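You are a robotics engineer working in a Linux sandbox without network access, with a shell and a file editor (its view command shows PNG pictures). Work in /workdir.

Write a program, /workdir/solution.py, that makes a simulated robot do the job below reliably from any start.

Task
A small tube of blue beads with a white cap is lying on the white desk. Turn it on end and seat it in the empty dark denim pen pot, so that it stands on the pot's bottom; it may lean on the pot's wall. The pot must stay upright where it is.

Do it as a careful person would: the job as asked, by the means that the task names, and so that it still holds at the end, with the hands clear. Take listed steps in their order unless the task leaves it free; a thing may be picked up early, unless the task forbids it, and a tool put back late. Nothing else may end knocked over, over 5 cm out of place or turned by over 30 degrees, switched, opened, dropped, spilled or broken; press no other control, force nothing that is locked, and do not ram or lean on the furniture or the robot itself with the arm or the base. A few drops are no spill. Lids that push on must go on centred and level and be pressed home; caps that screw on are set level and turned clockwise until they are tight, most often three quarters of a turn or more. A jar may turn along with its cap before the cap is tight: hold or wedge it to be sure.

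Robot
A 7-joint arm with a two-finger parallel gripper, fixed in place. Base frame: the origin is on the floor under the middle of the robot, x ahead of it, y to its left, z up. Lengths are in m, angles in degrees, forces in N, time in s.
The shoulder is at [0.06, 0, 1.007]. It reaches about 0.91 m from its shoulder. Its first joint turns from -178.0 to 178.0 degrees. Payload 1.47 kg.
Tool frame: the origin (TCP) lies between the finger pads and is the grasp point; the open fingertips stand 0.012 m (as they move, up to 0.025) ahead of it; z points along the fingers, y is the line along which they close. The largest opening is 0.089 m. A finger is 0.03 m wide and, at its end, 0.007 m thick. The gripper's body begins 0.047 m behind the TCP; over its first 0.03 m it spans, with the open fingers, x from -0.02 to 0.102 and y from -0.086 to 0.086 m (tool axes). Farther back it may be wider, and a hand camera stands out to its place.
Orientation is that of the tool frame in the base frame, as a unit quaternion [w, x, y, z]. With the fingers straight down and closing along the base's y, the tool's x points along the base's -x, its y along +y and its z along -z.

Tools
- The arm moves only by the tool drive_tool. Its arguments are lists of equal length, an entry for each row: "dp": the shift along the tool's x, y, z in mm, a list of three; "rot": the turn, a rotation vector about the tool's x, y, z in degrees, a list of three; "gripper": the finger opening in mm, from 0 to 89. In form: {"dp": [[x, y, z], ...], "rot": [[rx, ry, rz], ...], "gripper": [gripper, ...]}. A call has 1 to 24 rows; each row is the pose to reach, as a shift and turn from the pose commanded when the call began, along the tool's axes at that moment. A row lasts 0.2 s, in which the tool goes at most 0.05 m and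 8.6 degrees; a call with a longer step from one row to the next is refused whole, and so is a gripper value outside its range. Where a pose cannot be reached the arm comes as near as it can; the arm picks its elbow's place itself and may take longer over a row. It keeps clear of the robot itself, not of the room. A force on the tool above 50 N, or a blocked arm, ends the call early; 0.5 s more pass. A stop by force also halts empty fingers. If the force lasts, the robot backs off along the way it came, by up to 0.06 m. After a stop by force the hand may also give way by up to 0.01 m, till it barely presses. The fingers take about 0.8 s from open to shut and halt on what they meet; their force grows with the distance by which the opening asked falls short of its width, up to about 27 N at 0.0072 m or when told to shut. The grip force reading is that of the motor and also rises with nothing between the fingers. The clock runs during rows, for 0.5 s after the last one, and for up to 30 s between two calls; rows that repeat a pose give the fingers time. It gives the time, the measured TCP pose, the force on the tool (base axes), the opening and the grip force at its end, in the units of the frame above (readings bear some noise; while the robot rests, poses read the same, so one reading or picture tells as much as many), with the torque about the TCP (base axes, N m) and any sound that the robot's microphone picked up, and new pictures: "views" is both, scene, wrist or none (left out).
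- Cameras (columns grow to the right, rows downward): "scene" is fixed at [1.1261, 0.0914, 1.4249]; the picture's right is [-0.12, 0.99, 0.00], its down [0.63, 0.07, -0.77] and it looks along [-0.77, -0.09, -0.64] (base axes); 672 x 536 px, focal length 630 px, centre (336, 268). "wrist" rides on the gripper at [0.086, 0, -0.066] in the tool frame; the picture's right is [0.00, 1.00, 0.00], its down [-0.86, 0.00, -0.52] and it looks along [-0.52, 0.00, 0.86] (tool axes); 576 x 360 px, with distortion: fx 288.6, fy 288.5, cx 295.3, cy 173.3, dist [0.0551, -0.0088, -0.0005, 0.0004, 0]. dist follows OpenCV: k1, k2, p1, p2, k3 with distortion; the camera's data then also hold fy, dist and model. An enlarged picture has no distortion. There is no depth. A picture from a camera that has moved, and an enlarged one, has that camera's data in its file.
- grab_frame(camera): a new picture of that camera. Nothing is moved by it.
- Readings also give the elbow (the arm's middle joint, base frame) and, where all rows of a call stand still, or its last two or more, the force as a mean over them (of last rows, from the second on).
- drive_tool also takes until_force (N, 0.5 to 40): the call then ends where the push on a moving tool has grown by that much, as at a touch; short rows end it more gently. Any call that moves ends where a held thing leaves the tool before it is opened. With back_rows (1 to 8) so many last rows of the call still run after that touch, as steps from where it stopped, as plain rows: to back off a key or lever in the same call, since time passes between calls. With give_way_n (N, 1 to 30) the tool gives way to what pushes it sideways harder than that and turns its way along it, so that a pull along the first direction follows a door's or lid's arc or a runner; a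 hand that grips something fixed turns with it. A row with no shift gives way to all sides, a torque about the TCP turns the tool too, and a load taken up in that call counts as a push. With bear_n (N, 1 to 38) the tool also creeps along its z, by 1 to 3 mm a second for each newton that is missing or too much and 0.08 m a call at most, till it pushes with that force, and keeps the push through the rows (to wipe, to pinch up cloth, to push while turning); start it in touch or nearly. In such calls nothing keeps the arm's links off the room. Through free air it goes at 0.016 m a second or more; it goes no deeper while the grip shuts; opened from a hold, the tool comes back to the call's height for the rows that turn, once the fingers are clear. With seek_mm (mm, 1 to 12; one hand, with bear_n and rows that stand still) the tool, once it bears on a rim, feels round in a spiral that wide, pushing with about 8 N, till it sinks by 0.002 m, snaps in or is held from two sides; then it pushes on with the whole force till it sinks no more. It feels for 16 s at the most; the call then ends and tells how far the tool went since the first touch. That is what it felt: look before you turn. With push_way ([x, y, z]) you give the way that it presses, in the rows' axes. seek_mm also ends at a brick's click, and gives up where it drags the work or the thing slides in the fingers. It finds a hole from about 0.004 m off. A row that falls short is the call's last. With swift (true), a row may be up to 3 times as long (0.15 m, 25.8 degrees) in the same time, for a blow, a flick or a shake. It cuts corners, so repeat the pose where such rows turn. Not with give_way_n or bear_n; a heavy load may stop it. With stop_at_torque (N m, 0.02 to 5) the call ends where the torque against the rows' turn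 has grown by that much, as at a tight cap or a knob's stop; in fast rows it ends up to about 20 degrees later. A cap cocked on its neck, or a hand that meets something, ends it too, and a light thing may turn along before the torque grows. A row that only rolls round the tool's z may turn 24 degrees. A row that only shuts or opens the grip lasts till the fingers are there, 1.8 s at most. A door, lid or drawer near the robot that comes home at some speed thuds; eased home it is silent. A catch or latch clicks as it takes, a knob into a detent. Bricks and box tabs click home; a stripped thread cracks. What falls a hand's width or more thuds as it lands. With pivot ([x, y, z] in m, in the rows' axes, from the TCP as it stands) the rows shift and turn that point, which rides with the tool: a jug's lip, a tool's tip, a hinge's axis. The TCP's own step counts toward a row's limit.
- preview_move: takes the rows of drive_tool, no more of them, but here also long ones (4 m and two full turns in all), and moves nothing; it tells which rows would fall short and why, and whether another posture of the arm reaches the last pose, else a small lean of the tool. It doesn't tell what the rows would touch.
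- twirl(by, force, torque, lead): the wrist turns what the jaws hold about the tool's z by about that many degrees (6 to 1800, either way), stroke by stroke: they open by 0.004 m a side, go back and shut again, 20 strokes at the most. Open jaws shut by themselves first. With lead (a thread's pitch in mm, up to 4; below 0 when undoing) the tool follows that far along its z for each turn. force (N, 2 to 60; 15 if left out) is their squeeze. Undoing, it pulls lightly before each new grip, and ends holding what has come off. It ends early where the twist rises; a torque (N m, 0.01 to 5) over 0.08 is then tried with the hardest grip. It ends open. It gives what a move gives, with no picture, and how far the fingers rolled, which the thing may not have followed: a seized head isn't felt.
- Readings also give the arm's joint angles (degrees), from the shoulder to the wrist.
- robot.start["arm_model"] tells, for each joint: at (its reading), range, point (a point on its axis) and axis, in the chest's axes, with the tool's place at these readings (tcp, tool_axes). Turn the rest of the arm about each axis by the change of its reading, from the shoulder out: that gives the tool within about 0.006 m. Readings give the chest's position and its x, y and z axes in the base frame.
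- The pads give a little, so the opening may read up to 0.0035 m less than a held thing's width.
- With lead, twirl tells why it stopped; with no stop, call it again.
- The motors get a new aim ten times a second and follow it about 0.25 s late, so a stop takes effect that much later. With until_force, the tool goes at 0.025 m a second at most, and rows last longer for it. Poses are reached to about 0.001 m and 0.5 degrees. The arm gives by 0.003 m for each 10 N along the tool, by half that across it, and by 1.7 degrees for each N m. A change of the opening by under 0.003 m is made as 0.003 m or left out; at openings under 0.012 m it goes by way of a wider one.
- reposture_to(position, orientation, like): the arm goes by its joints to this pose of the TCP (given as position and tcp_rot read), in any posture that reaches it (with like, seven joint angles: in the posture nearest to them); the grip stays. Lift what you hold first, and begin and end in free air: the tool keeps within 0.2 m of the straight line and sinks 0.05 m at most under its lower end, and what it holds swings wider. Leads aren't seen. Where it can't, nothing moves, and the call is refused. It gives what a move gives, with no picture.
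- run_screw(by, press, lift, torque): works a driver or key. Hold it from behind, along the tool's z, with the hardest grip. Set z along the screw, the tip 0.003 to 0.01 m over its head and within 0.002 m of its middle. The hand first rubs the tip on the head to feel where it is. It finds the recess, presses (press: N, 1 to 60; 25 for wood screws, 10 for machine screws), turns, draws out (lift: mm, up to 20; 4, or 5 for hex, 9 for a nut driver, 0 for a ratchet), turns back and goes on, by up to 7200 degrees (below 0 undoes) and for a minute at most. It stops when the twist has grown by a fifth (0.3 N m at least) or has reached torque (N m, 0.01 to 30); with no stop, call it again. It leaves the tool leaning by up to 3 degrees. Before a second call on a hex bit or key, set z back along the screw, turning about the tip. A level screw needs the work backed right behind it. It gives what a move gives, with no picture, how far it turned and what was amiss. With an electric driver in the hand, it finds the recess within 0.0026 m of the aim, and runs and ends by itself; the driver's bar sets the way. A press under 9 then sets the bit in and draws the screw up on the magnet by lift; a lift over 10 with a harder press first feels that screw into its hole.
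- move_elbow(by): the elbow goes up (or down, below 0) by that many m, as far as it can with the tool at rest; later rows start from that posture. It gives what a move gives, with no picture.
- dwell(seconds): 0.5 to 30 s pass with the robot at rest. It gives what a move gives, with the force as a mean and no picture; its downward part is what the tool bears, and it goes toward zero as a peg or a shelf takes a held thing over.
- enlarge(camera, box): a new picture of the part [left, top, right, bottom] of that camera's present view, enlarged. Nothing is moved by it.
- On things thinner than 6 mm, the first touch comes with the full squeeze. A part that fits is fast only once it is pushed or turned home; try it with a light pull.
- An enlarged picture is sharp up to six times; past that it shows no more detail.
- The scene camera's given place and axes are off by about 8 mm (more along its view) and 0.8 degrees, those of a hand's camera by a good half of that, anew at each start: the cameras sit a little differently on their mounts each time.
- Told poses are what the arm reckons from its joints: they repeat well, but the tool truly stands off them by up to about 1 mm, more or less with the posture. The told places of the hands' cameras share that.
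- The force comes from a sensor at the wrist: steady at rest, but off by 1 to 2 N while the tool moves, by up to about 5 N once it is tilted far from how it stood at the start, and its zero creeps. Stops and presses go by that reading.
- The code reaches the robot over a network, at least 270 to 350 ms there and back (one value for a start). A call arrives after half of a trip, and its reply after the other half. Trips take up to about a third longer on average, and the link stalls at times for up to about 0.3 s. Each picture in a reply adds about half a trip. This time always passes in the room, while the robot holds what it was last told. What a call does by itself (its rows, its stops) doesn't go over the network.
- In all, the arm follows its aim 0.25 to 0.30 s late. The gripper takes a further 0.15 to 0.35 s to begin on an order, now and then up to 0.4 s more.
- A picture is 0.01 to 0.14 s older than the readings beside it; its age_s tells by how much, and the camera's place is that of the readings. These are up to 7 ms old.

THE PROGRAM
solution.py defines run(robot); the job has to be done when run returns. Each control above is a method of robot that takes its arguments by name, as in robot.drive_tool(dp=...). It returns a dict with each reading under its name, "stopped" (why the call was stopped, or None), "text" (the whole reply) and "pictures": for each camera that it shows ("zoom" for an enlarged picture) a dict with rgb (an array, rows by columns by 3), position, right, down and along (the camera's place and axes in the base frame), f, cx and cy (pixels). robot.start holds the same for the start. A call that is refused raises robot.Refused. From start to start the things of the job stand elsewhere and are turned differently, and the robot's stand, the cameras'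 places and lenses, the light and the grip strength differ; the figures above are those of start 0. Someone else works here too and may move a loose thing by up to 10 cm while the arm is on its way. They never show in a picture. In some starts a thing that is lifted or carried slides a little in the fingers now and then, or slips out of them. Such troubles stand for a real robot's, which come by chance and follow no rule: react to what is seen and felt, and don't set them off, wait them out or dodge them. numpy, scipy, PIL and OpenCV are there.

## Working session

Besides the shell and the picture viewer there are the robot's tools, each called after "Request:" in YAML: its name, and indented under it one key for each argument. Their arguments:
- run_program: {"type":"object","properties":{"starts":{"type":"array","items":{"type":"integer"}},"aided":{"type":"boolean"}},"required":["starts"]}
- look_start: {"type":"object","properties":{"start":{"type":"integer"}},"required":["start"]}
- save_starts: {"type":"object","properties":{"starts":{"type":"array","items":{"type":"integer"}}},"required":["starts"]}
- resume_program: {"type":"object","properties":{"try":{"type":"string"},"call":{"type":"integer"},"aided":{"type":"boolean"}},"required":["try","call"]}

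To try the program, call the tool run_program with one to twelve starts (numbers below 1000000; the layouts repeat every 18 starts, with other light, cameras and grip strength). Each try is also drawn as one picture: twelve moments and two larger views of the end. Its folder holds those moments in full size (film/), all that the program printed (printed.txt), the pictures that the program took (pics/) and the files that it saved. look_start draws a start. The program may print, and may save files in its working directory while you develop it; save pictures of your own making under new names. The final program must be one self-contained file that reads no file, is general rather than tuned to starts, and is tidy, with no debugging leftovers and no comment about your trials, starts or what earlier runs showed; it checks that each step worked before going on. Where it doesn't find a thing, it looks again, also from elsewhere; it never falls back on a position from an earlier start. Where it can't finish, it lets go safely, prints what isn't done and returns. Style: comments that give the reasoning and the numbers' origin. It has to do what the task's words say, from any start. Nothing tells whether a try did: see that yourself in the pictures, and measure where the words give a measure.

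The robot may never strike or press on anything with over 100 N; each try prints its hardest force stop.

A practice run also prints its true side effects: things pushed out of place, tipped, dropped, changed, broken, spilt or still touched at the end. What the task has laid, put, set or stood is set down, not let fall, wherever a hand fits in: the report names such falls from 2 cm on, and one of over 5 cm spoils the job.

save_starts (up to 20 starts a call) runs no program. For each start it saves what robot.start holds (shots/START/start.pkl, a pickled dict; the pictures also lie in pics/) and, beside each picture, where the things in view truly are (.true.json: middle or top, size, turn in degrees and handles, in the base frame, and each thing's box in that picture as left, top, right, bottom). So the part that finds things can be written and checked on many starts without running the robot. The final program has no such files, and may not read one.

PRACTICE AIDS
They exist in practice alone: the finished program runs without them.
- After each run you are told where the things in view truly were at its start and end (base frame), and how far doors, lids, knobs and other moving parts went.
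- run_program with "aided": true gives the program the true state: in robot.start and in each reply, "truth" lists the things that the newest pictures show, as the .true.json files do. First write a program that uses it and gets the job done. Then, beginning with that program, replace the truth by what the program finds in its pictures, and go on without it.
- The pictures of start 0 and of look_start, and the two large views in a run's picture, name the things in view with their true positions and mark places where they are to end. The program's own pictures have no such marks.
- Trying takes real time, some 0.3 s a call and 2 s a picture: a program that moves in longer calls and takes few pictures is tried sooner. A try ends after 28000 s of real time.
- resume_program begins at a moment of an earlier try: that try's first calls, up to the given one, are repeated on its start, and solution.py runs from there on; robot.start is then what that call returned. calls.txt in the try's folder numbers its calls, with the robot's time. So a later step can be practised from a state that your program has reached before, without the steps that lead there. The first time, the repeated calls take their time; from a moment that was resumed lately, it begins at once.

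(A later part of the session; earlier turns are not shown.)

View /workdir/pics/scenes0.png

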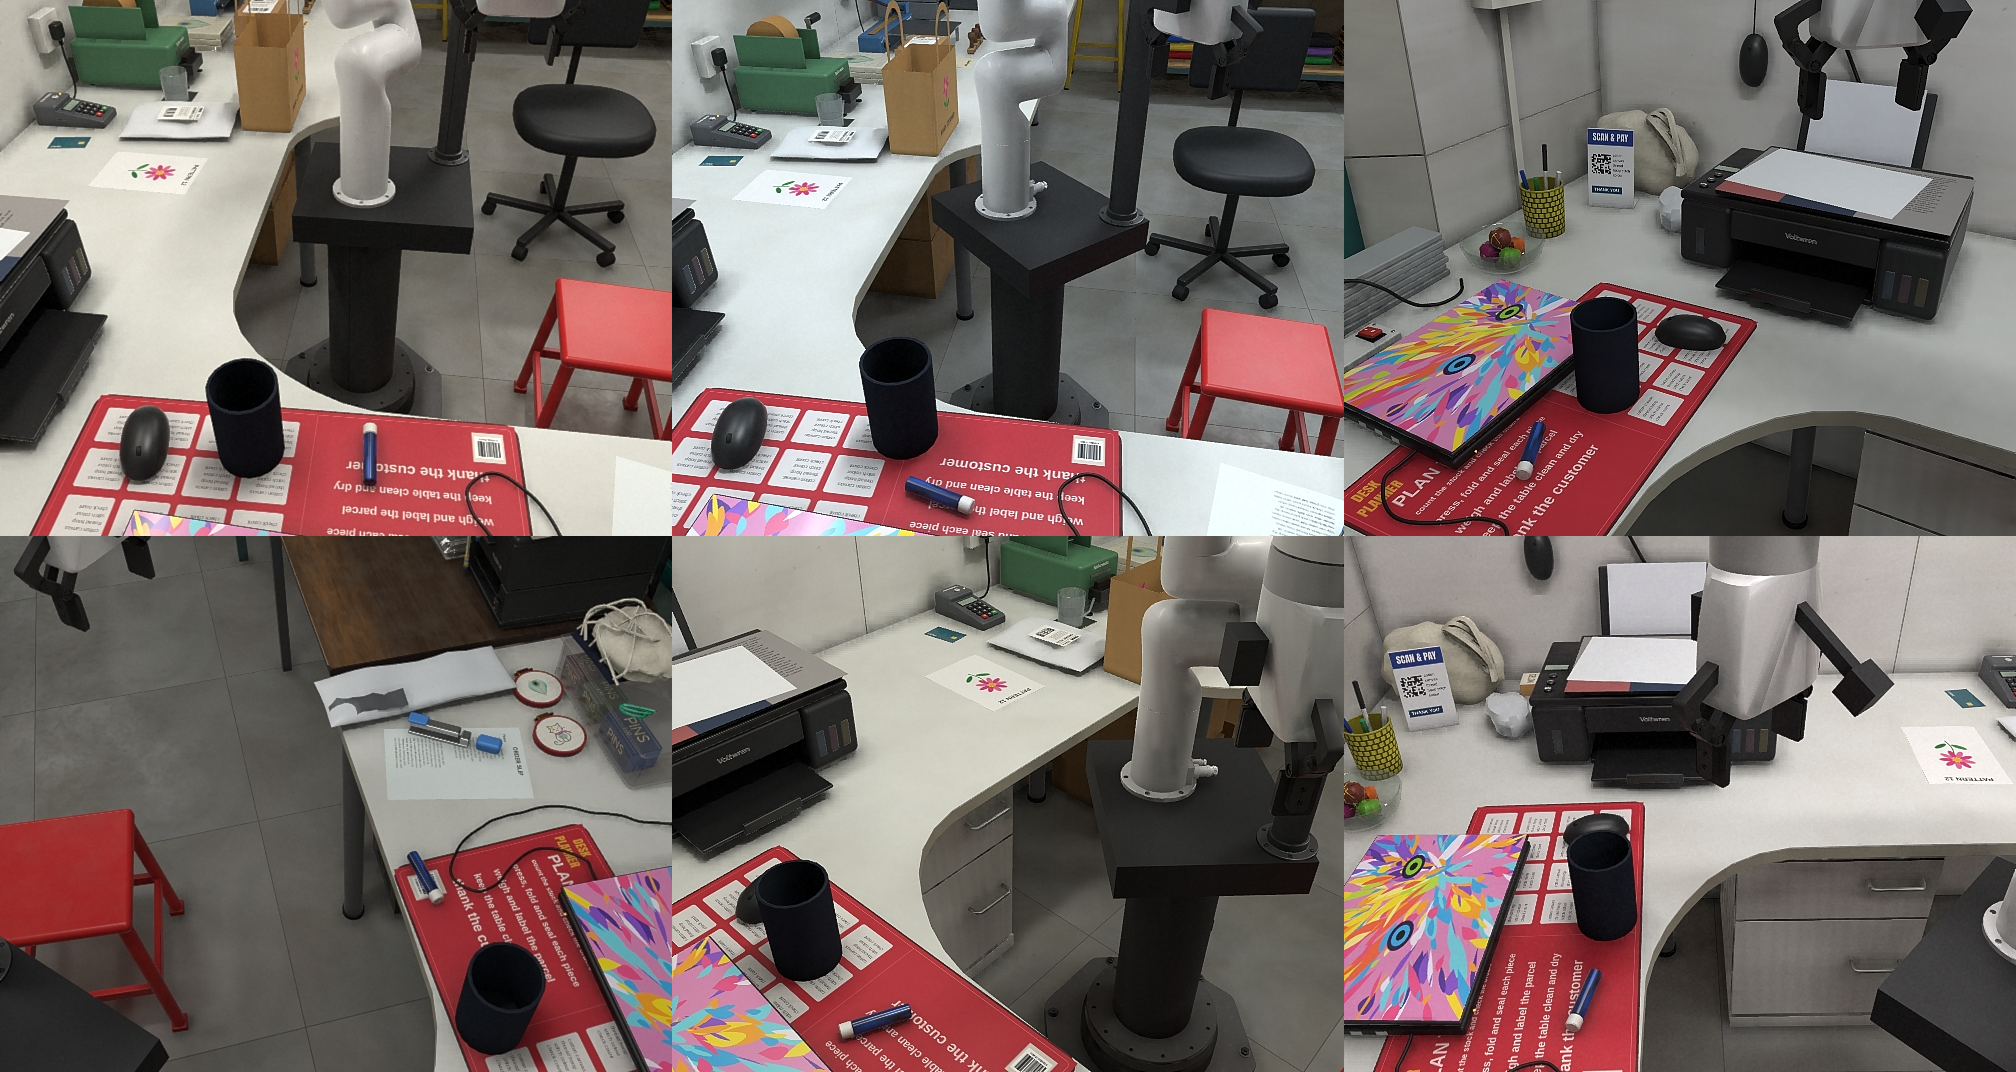

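View /workdir/pics/scenes1.png

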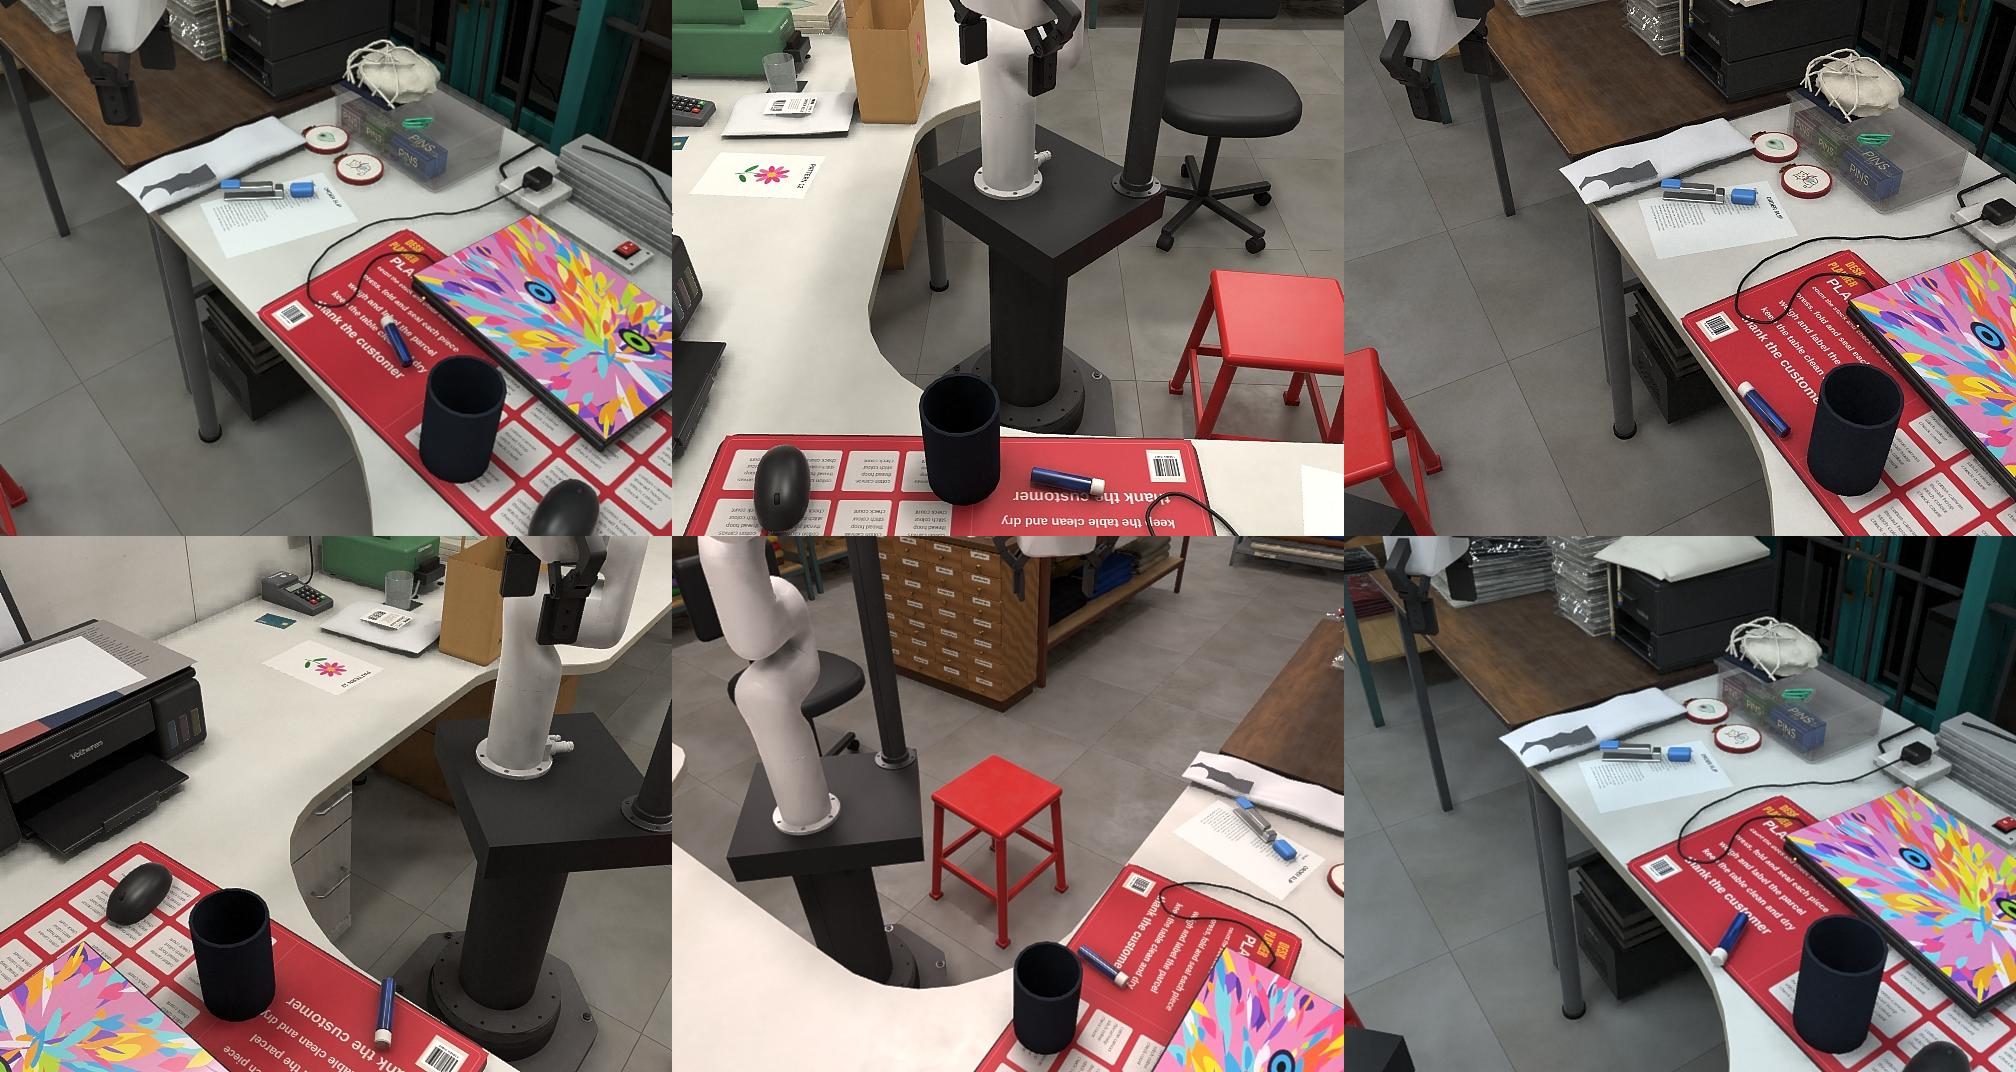

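View /workdir/pics/scenes2.png

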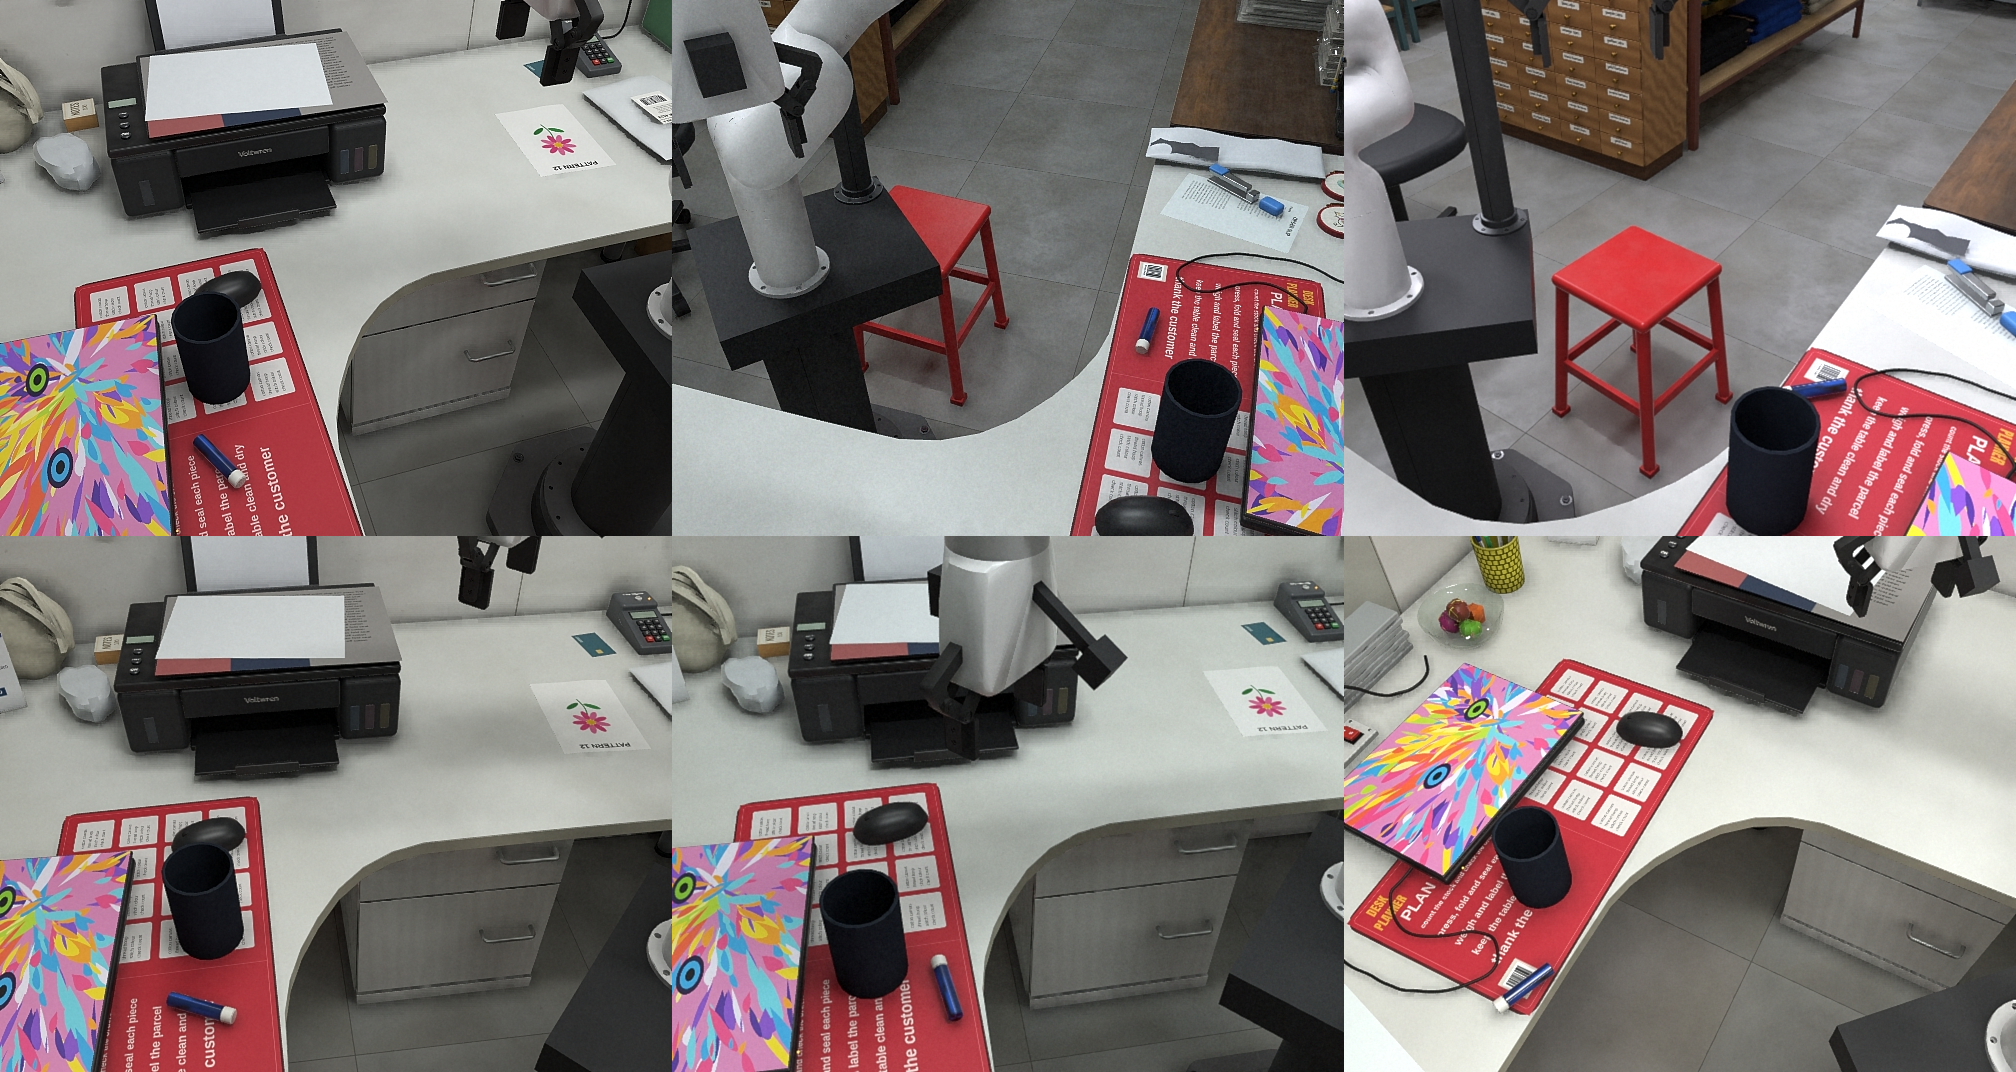

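View /workdir/pics/wrists0.png

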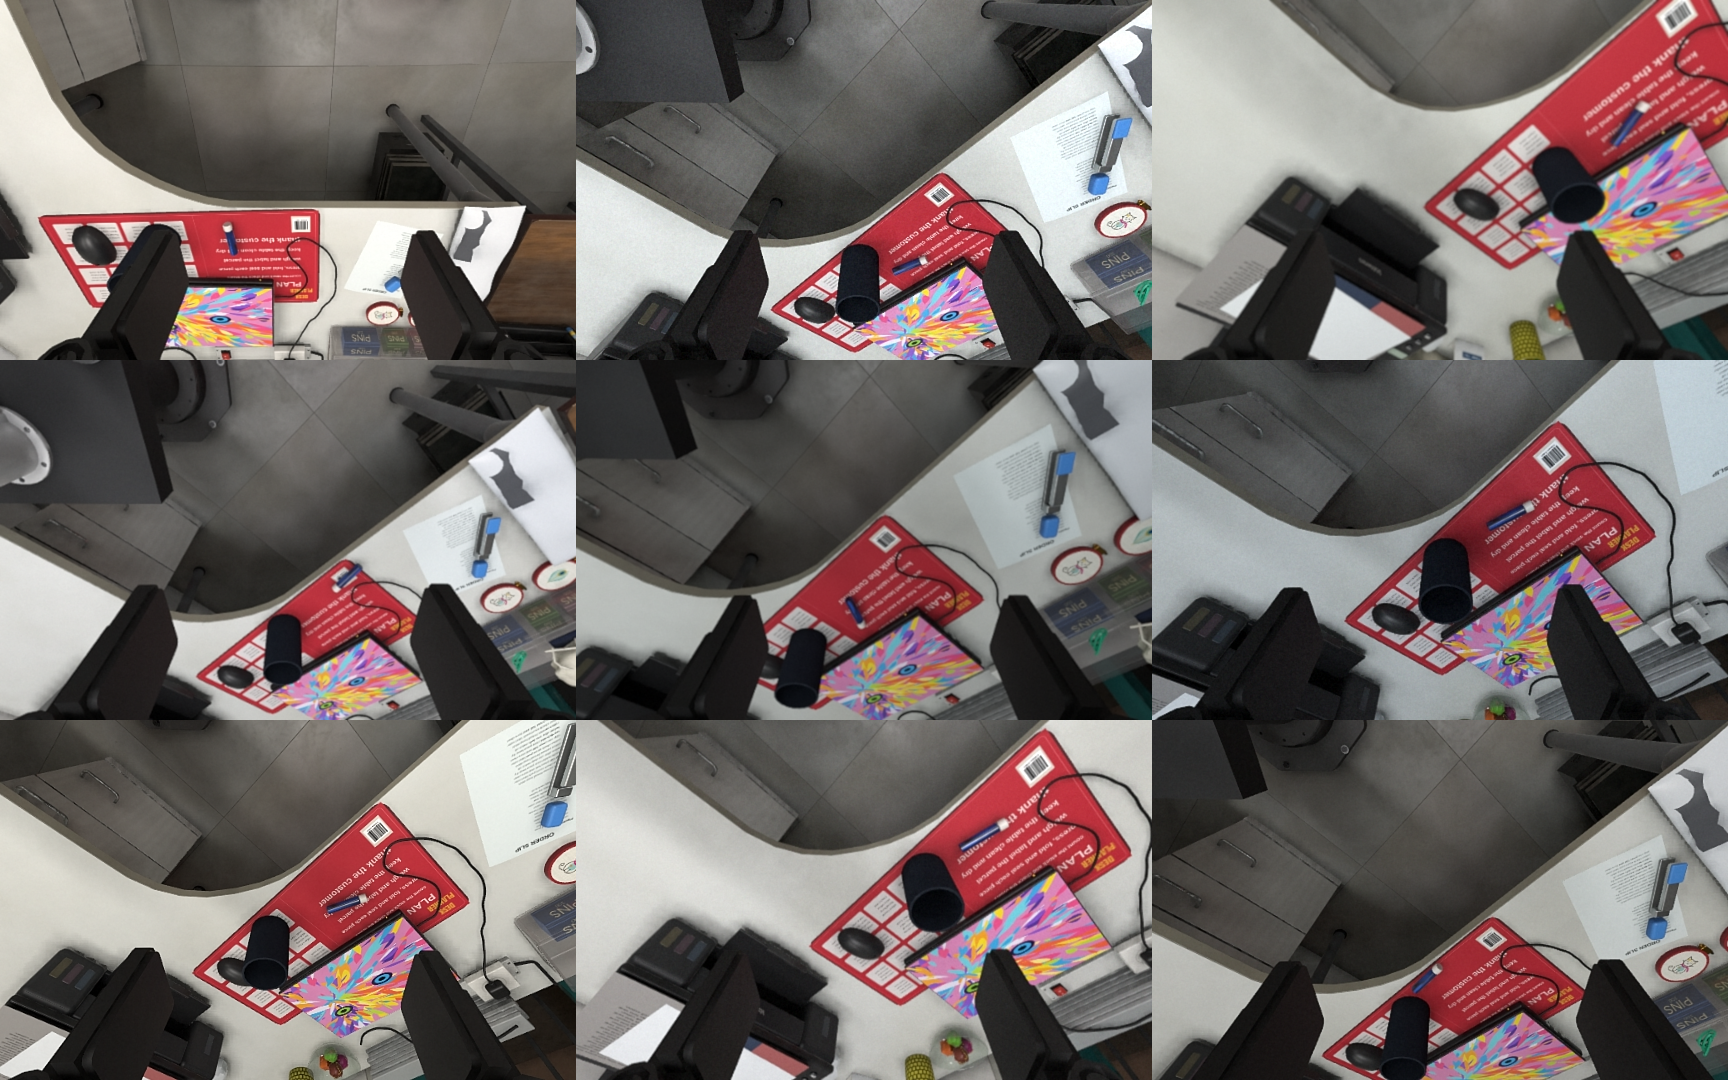

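```bash
cd /workdir; mkdir -p dev; cat > dev/base.py <<'EOF'
import numpy as np, cv2, pickle
from scipy.spatial.transform import Rotation as Rot

def quat_mat(q):
    return Rot.from_quat([q[1], q[2], q[3], q[0]]).as_matrix()

def tool_frame(az, tilt=0.0):
    """camera side (+x) toward azimuth az; tilt>0 swings fingers toward az (camera up)"""
    a, t = np.radians(az), np.radians(tilt)
    h = np.array([np.cos(a), np.sin(a), 0]); up = np.array([0, 0, 1.0])
    z = np.sin(t) * h - np.cos(t) * up
    x = np.cos(t) * h + np.sin(t) * up
    return np.column_stack([x, np.cross(z, x), z])

class Arm:
    def __init__(self, robot):
        self.robot = robot; self.last = robot.start; self.grip = 89
    @property
    def p(self): return np.array(self.last['position'])
    @property
    def R(self): return quat_mat(self.last['tcp_rot'])
    def go(self, p=None, R=None, grip=None, step=0.04, views='none', hold=1, rotvec=None, **kw):
        p0, R0 = self.p, self.R
        p = p0 if p is None else np.asarray(p, float)
        R = R0 if R is None else R
        if grip is not None: self.grip = grip
        rv = Rot.from_matrix(R0.T @ R).as_rotvec() if rotvec is None else rotvec
        n = int(max(1, np.ceil(np.linalg.norm(p - p0) / step), np.ceil(np.degrees(np.linalg.norm(rv)) / 7.5)))
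        poses = [(p0 + (p - p0) * k / n, R0 @ Rot.from_rotvec(rv * k / n).as_matrix()) for k in range(1, n + 1)]
        poses += [poses[-1]] * hold
        bp, bR = p0, R0
        for i in range(0, len(poses), 20):
            ch = poses[i:i + 20]
            args = dict(dp=[(bR.T @ (a - bp) * 1000).tolist() for a, b in ch],
                rot=[Rot.from_matrix(bR.T @ b).as_rotvec(degrees=True).tolist() for a, b in ch],
                gripper=[self.grip] * len(ch), **kw)
            if views != 'none' and i + 20 >= len(poses): args['views'] = views
            self.last = self.robot.drive_tool(**args)
            if self.last['stopped']: 
                print('STOPPED', self.last['stopped']); break
            bp, bR = ch[-1]
        print('go', np.round(p, 4), '->', self.last['position'], 'ang err %.2f' % np.degrees(Rot.from_matrix(R.T @ self.R).magnitude()), self.last['joint angles'], 'open', self.last['opening'], 'F', self.last['wrist_force'], 't', self.last['clock'])
        return self.last
EOF
cat > dev/t1.py <<'EOF'
def run(robot):
    a = Arm(robot)
    print(robot.start.get('truth'))
    r = robot.enlarge(camera='scene', box=[330, 410, 410, 500])
    print({k: (v if k != 'pictures' else {c: {kk: (vv.shape if kk == 'rgb' else vv) for kk, vv in p.items()} for c, p in v.items()}) for k, v in r.items()})
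    robot.enlarge(camera='scene', box=[180, 345, 310, 490])
    r = a.go([0.52, 0.10, 0.97], tool_frame(180 - 5), grip=18, views='both')
    print(r['text'])
    robot.enlarge(camera='scene', box=[290, 60, 490, 300])
    a.go([0.55, 0.10, 0.90], tool_frame(180 - 90), grip=18, views='both')
    robot.enlarge(camera='scene', box=[270, 100, 510, 340])
    a.go([0.60, 0.0, 1.0], tool_frame(0, 0), grip=89, views='both')
    a.go([0.64, -0.085, 0.98], tool_frame(0, 25), grip=89, views='both')
    robot.enlarge(camera='wrist', box=[200, 80, 400, 280])
    r = robot.preview_move(dp=[[0,0,-50],[300,0,200]], rot=[[0,0,0],[0,0,0]], gripper=[89,89])
    print(r)
    a.go([0.62, 0.08, 0.95], tool_frame(8, 40), grip=18, views='both')
    a.go([0.62, 0.08, 0.90], tool_frame(8, 90), grip=18, views='both')
    a.go([0.62, 0.08, 0.95], tool_frame(8, 40), grip=18)
EOF
cat dev/base.py dev/t1.py > solution.py
python3 -c "
import pickle
for s in range(18):
    d=pickle.load(open(f'shots/{s}/start.pkl','rb'))
    w=d['pictures']['wrist']
    print(s,d['chest position'],d['arm_model']['point'][0],d['joint angles'],w['f'],w['cx'],w['cy'],w['dist'])
"
```

```text
0 [0.0001, -0.0001, 1.0071] [0.06, 0.0, 0.0] [55.6, -25.7, -13.8, 112.8, -5.9, 92.1, -137.2] 288.6 295.3 173.3 [ 0.0551 -0.0088 -0.0005  0.0004  0.    ]
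1 [0.0, -0.0, 1.007] [0.06, 0.0, 0.0] [83.2, -4.8, 0.9, 95.6, 0.1, 89.2, -96.0] 288.6 295.3 173.3 [ 0.0551 -0.0088 -0.0005  0.0004  0.    ]
2 [-0.0002, -0.0, 1.0072] [0.06, 0.0, 0.0] [38.4, -9.4, -2.4, 93.6, -0.4, 95.8, -144.0] 288.6 295.3 173.3 [ 0.0551 -0.0088 -0.0005  0.0004  0.    ]
3 [-0.0002, 0.0, 1.007] [0.06, 0.0, 0.0] [95.7, 1.4, 0.9, 81.2, 0.0, 97.3, -83.3] 288.6 295.3 173.3 [ 0.0551 -0.0088 -0.0005  0.0004  0.    ]
4 [-0.0001, 0.0001, 1.0069] [0.06, 0.0, 0.0] [83.6, 9.6, 0.5, 80.3, -0.1, 90.1, -96.1] 288.6 295.3 173.3 [ 0.0551 -0.0088 -0.0005  0.0004  0.    ]
5 [0.0, -0.0, 1.0071] [0.06, 0.0, 0.0] [61.0, -10.5, 0.7, 103.3, 0.1, 87.1, -118.3] 288.6 295.3 173.3 [ 0.0551 -0.0088 -0.0005  0.0004  0.    ]
6 [-0.0002, 0.0, 1.007] [0.06, 0.0, 0.0] [64.9, 2.4, 0.9, 80.1, 0.0, 97.5, -114.2] 288.6 295.3 173.3 [ 0.0551 -0.0088 -0.0005  0.0004  0.    ]
7 [0.0, 0.0, 1.0071] [0.06, 0.0, 0.0] [46.4, -4.6, 0.4, 90.8, -0.1, 93.9, -133.1] 288.6 295.3 173.3 [ 0.0551 -0.0088 -0.0005  0.0004  0.    ]
8 [0.0, 0.0, 1.0071] [0.06, 0.0, 0.0] [78.9, 5.2, 1.3, 89.0, -0.1, 85.8, -99.9] 288.6 295.3 173.3 [ 0.0551 -0.0088 -0.0005  0.0004  0.    ]
9 [0.0, 0.0001, 1.0069] [0.06, 0.0, 0.0] [65.0, -5.2, 1.0, 87.5, 0.0, 97.7, -114.2] 288.6 295.3 173.3 [ 0.0551 -0.0088 -0.0005  0.0004  0.    ]
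10 [-0.0, 0.0001, 1.0069] [0.06, 0.0, 0.0] [74.8, 0.6, 1.9, 80.2, 0.0, 99.1, -103.4] 288.6 295.3 173.3 [ 0.0551 -0.0088 -0.0005  0.0004  0.    ]
11 [-0.0, -0.0001, 1.007] [0.06, 0.0, 0.0] [80.5, 9.7, 1.2, 81.9, -0.2, 88.3, -98.4] 288.6 295.3 173.3 [ 0.0551 -0.0088 -0.0005  0.0004  0.    ]
12 [-0.0001, -0.0001, 1.0068] [0.06, 0.0, 0.0] [-90.6, -48.4, 39.4, 108.6, 30.3, 109.6, 129.1] 288.6 295.3 173.3 [ 0.0551 -0.0088 -0.0005  0.0004  0.    ]
13 [-0.0002, 0.0, 1.007] [0.06, 0.0, 0.0] [-89.5, -50.1, 43.5, 108.6, 33.9, 108.8, 134.1] 288.6 295.3 173.3 [ 0.0551 -0.0088 -0.0005  0.0004  0.    ]
14 [0.0, -0.0001, 1.0072] [0.06, 0.0, 0.0] [49.8, -9.5, 1.1, 94.9, 0.3, 94.7, -129.3] 288.6 295.3 173.3 [ 0.0551 -0.0088 -0.0005  0.0004  0.    ]
15 [-0.0001, 0.0, 1.007] [0.06, 0.0, 0.0] [104.5, -59.9, -42.2, 104.0, -42.2, 120.0, -124.4] 288.6 295.3 173.3 [ 0.0551 -0.0088 -0.0005  0.0004  0.    ]
16 [-0.0, 0.0, 1.007] [0.06, 0.0, 0.0] [48.2, 3.1, 0.7, 91.2, 0.3, 85.5, -130.9] 288.6 295.3 173.3 [ 0.0551 -0.0088 -0.0005  0.0004  0.    ]
17 [-0.0, -0.0001, 1.007] [0.06, 0.0, 0.0] [99.7, -38.6, -57.2, 99.5, -32.5, 101.8, -138.2] 288.6 295.3 173.3 [ 0.0551 -0.0088 -0.0005  0.0004  0.    ]
```

Request:
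run_program:
  starts: [0]
  aided: true

```text
start 0: the program ran to its end; ended at 23 s after 13 calls; force stops 0; side effects: none; picture: runs/002_start0/film.png
truly, at the start (base frame, m): tube of seed beads middle [0.68, 0.065, 0.751], turned 95.0 degrees; denim pen pot middle [0.686, -0.085, 0.805], turned 82.0 degrees
truly, at the end (base frame, m): tube of seed beads middle [0.68, 0.065, 0.751], turned 95.0 degrees; denim pen pot middle [0.686, -0.085, 0.805], turned 82.0 degrees; desk mat middle [0.762, -0.028, 0.741], turned -89.0 degrees; laptop cord middle [0.851, 0.236, 0.747]; mouse middle [0.697, -0.221, 0.759], turned -75.0 degrees; laptop lid middle [0.925, -0.025, 0.767], turned to -0.0 degrees (shut 0.0, open 105.0); laptop middle [0.925, -0.025, 0.75], turned -92.0 degrees; order slip middle [0.763, 0.418, 0.74], its own corners [[0.674, 0.516, 0.74], [0.638, 0.372, 0.74], [0.852, 0.319, 0.74], [0.887, 0.463, 0.74]], 100% lying open
truly, parts that move: laptop lid turns from 0 (shut) to 105 (open) degrees: -0 at the start, -0 to -0 on the way, -0 at the end; printer output tray slides from 0 (shut) to 85 (open) mm: 75 at the start, 75 to 75 on the way, 75 at the end; stapler arm turns from 0 (shut) to 7 (open) degrees: -0 at the start, -0 to -0 on the way, -0 at the end
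0, 0.0, 1.0]]
go [0.55 0.1  0.9 ] -> [0.5503, 0.1011, 0.9] ang err 0.28 [49.1, 12.9, -39.6, 115.9, 10.3, 54.7, -86.0] open 0.0177 F [0.1, -0.1, 0.2] t 7.5
go [0.6 0.  1. ] -> [0.5997, -0.0007, 1.0002] ang err 0.57 [46.4, 19.1, -54.4, 96.0, 16.2, 73.0, -10.8] open 0.0887 F [0.0, 0.1, -0.1] t 11.9
go [ 0.64  -0.085  0.98 ] -> [0.6401, -0.0851, 0.9797] ang err 0.54 [42.5, 11.0, -54.1, 115.2, 22.8, 35.7, -25.3] open 0.0887 F [0.1, -0.1, 0.1] t 14.0
{'stopped': None, 'text': 'would fall short: row 2 (row 2: the arm is stretched; short by 0.141 m and 0.0 degrees; no clear posture reaches the last pose from here)', 'would fall short': 'row 2 (row 2: the arm is stretched; short by 0.141 m and 0.0 degrees; no clear posture reaches the last pose from here)', 'truth': [{'name': 'tube of seed beads', 'centre': [0.68, 0.065, 0.751], 'size': [0.016, 0.082, 0.018], 'yaw': 95.0, 'tilt': 0, 'foot_top_z': [0.742, 0.76]}, {'name': 'denim pen pot', 'centre': [0.686, -0.085, 0.805], 'size': [0.084, 0.084, 0.125], 'yaw': 82.0, 'tilt': 0, 'foot_top_z': [0.742, 0.867]}, {'name': 'mouse', 'centre': [0.697, -0.221, 0.759], 'size': [0.062, 0.103, 0.034], 'yaw': -75.0, 'tilt': 0, 'foot_top_z': [0.742, 0.776]}, {'name': 'desk mat', 'centre': [0.762, -0.028, 0.741], 'size': [0.57, 0.295, 0.002], 'yaw': -89.0, 'tilt': 0, 'foot_top_z': [0.74, 0.742]}, {'name': 'laptop lid', 'centre': [0.925, -0.025, 0.767], 'handles': [[0.805, -0.021, 0.769]], 'moves': 'turns', 'axis': [0.04, 1.0, 0.0], 'pivot': [1.044, -0.029, 0.761], 'now': -0.0, 'shut_open': [0.0, 105.0]}, {'name': 'laptop', 'centre': [0.925, -0.025, 0.75], 'size': [0.344, 0.244, 0.016], 'yaw': -92.0, 'tilt': 1, 'foot_top_z': [0.74, 0.76]}, {'name': 'printer output tray', 'centre': [0.605, -0.421, 0.761], 'handles': [[0.605, -0.351, 0.77]], 'moves':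 'slides', 'axis': [0.0, 1.0, 0.0], 'now': 0.075, 'shut_open': [0.0, 0.085]}, {'name': 'laptop cord', 'centre': [0.851, 0.236, 0.747], 'corners': [[1.085, 0.185, 0.784], [0.725, 0.272, 0.743], [0.688, 0.205, 0.745], [1.085, 0.185, 0.784]], 'top_z': 0.784}], 'pictures': {}}
go [0.62 0.08 0.95] -> [0.6196, 0.0801, 0.9489] ang err 0.15 [56.0, 3.9, -45.5, 136.1, 16.9, 1.2, -13.2] open 0.0184 F [-0.1, 0.2, 0.5] t 17.1
go [0.62 0.08 0.9 ] -> [0.6203, 0.0795, 0.9002] ang err 0.26 [4.3, 47.0, 4.0, 134.5, -1.0, -91.2, -3.3] open 0.0184 F [-0.2, -0.4, 0.9] t 20.6
go [0.62 0.08 0.95] -> [0.6195, 0.0796, 0.9503] ang err 0.27 [8.6, 2.4, -0.4, 136.6, 1.4, 1.0, -1.0] open 0.0184 F [0.1, -0.3, 0.1] t 23.3
```

```bash
cd /workdir; ls runs/002_start0 runs/002_start0/pics; cat runs/002_start0/calls.txt | cut -c1-150; head -c 3500 runs/002_start0/printed.txt | tail -c 2900; python3 -c "
import cv2,glob
for f in sorted(glob.glob('runs/002_start0/pics/*.png')): print(f, cv2.imread(f).shape)"
```

```text
runs/002_start0:
calls.txt
film
film.png
pics
printed.txt
solution.py

runs/002_start0/pics:
000_scene.json
000_scene.png
000_wrist.json
000_wrist.png
001_zoom.json
001_zoom.png
002_zoom.json
002_zoom.png
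003_scene.json
003_scene.png
003_wrist.json
003_wrist.png
004_zoom.json
004_zoom.png
005_scene.json
005_scene.png
005_wrist.json
005_wrist.png
006_zoom.json
006_zoom.png
007_scene.json
007_scene.png
007_wrist.json
007_wrist.png
008_scene.json
008_scene.png
008_wrist.json
008_wrist.png
009_zoom.json
009_zoom.png
011_scene.json
011_scene.png
011_wrist.json
011_wrist.png
012_scene.json
012_scene.png
012_wrist.json
012_wrist.png
1 0.2 s enlarge
2 0.6 s enlarge
3 3.4 s drive_tool
4 3.9 s enlarge
5 7.5 s drive_tool
6 8.1 s enlarge
7 11.9 s drive_tool
8 14.0 s drive_tool
9 14.6 s enlarge
10 15.1 s preview_move
11 17.1 s drive_tool
12 20.6 s drive_tool
13 23.3 s drive_tool
 pot', 'centre': [0.686, -0.085, 0.805], 'size': [0.084, 0.084, 0.125], 'yaw': 82.0, 'tilt': 0, 'foot_top_z': [0.742, 0.867]}], 'pictures': {'zoom': {'position': array([1.1261, 0.0914, 1.4249]), 'right': array([-0.117 ,  0.9931,  0.    ]), 'down': array([ 0.6318,  0.0744, -0.7716]), 'along': array([-0.7663, -0.0903, -0.6362]), 'f': 3749.9, 'cx': 133.5, 'cy': -845.7, 'age_s': 0.03, 'rgb': (536, 672, 3)}}}
go [0.52 0.1  0.97] -> [0.5201, 0.0998, 0.97] ang err 0.27 [46.6, 0.3, -34.3, 116.2, -0.1, 63.6, -162.8] open 0.0177 F [-0.1, 0.0, -0.1] t 3.4
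clock: 3.4
position: [0.5201, 0.0998, 0.97]
tcp_rot: [0.001, 0.043, 0.999, -0.002]
wrist_force: [-0.1, 0.0, -0.1]
wrist_torque: [0.0, -0.01, 0.0]
opening: 0.0177
grip_force: 0.1
joint angles: [46.6, 0.3, -34.3, 116.2, -0.1, 63.6, -162.8]
elbow: [0.1121, 0.0118, 1.3]
joints allow a turn about the tool's z of: [330.0, -10.0]
chest position: [0.0001, -0.0001, 1.0071]
chest axes: [[1.0, 0.0, 0.0], [0.0, 1.0, 0.0], [0.0, 0.0, 1.0]]
go [0.55 0.1  0.9 ] -> [0.5503, 0.1011, 0.9] ang err 0.28 [49.1, 12.9, -39.6, 115.9, 10.3, 54.7, -86.0] open 0.0177 F [0.1, -0.1, 0.2] t 7.5
go [0.6 0.  1. ] -> [0.5997, -0.0007, 1.0002] ang err 0.57 [46.4, 19.1, -54.4, 96.0, 16.2, 73.0, -10.8] open 0.0887 F [0.0, 0.1, -0.1] t 11.9
go [ 0.64  -0.085  0.98 ] -> [0.6401, -0.0851, 0.9797] ang err 0.54 [42.5, 11.0, -54.1, 115.2, 22.8, 35.7, -25.3] open 0.0887 F [0.1, -0.1, 0.1] t 14.0
{'stopped': None, 'text': 'would fall short: row 2 (row 2: the arm is stretched; short by 0.141 m and 0.0 degrees; no clear posture reaches the last pose from here)', 'would fall short': 'row 2 (row 2: the arm is stretched; short by 0.141 m and 0.0 degrees; no clear posture reaches the last pose from here)', 'truth': [{'name': 'tube of seed beads', 'centre': [0.68, 0.065, 0.751], 'size': [0.016, 0.082, 0.018], 'yaw': 95.0, 'tilt': 0, 'foot_top_z': [0.742, 0.76]}, {'name': 'denim pen pot', 'centre': [0.686, -0.085, 0.805], 'size': [0.084, 0.084, 0.125], 'yaw': 82.0, 'tilt': 0, 'foot_top_z': [0.742, 0.867]}, {'name': 'mouse', 'centre': [0.697, -0.221, 0.759], 'size': [0.062, 0.103, 0.034], 'yaw': -75.0, 'tilt': 0, 'foot_top_z': [0.742, 0.776]}, {'name': 'desk mat', 'centre': [0.762, -0.028, 0.741], 'size': [0.57, 0.295, 0.002], 'yaw': -89.0, 'tilt': 0, 'foot_top_z': [0.74, 0.742]}, {'name': 'laptop lid', 'centre': [0.925, -0.025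, 0.767], 'handles': [[0.805, -0.021, 0.769]], 'moves': 'turns', 'axis': [0.04, 1.0, 0.0], 'pivot': [1.044, -0.029, 0.761], 'now': -0.0, 'shut_open': [0.0, 105.0]}, {'name': 'laptop', 'centre': [0.925, -0.025, 0.75], 'size': [0.344, 0.244, 0.016], 'yaw': -92.0, 'tilt': 1, 'foot_top_z': [0.74, 0.76]}, {'name': 'printer output tray', 'centre': [0.605, -0.421, 0.761], 'handles': [[0.605, -0.351, 0.77]], 'moves': 'slides', 'axis': [0.0, 1.0, 0.0], 'now': 0.075, 'shut_open': [0.0, 0.085]}, {'name': 'laptop cord', 'centre': [0.851, 0.236, 0.74runs/002_start0/pics/000_scene.png (536, 672, 3)
runs/002_start0/pics/000_wrist.png (360, 576, 3)
runs/002_start0/pics/001_zoom.png (536, 672, 3)
runs/002_start0/pics/002_zoom.png (536, 672, 3)
runs/002_start0/pics/003_scene.png (536, 672, 3)
runs/002_start0/pics/003_wrist.png (360, 576, 3)
runs/002_start0/pics/004_zoom.png (536, 672, 3)
runs/002_start0/pics/005_scene.png (536, 672, 3)
runs/002_start0/pics/005_wrist.png (360, 576, 3)
runs/002_start0/pics/006_zoom.png (536, 672, 3)
runs/002_start0/pics/007_scene.png (536, 672, 3)
runs/002_start0/pics/007_wrist.png (360, 576, 3)
runs/002_start0/pics/008_scene.png (536, 672, 3)
runs/002_start0/pics/008_wrist.png (360, 576, 3)
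runs/002_start0/pics/009_zoom.png (358, 576, 3)
runs/002_start0/pics/011_scene.png (536, 672, 3)
runs/002_start0/pics/011_wrist.png (360, 576, 3)
runs/002_start0/pics/012_scene.png (536, 672, 3)
runs/002_start0/pics/012_wrist.png (360, 576, 3)
```

```bash
cd /workdir; cat > dev/mont.py <<'EOF'
import sys, cv2, numpy as np
# usage: mont.py out cols gamma files...
out, cols, gamma = sys.argv[1], int(sys.argv[2]), float(sys.argv[3])
ims = [cv2.imread(f) for f in sys.argv[4:]]
h = max(i.shape[0] for i in ims); w = max(i.shape[1] for i in ims)
cells = []
for f, i in zip(sys.argv[4:], ims):
    c = np.zeros((h, w, 3), np.uint8); c[:i.shape[0], :i.shape[1]] = (255 * (i / 255.) ** gamma).astype(np.uint8)
    cv2.putText(c, f.split('/')[-1], (3, 14), 0, 0.45, (0, 255, 255), 1)
    cells.append(c)
while len(cells) % cols: cells.append(np.zeros((h, w, 3), np.uint8))
cv2.imwrite(out, np.vstack([np.hstack(cells[k:k + cols]) for k in range(0, len(cells), cols)]))
EOF
P=runs/002_start0/pics; python3 dev/mont.py pics/m.png 3 0.6 $P/001_zoom.png $P/002_zoom.png $P/004_zoom.png $P/006_zoom.png $P/012_scene.png $P/009_zoom.png;  python3 dev/mont.py pics/m2.png 3 0.8 $P/003_wrist.png $P/005_wrist.png $P/007_wrist.png $P/008_wrist.png $P/011_wrist.png $P/012_wrist.png
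```

```text
(no output)
```

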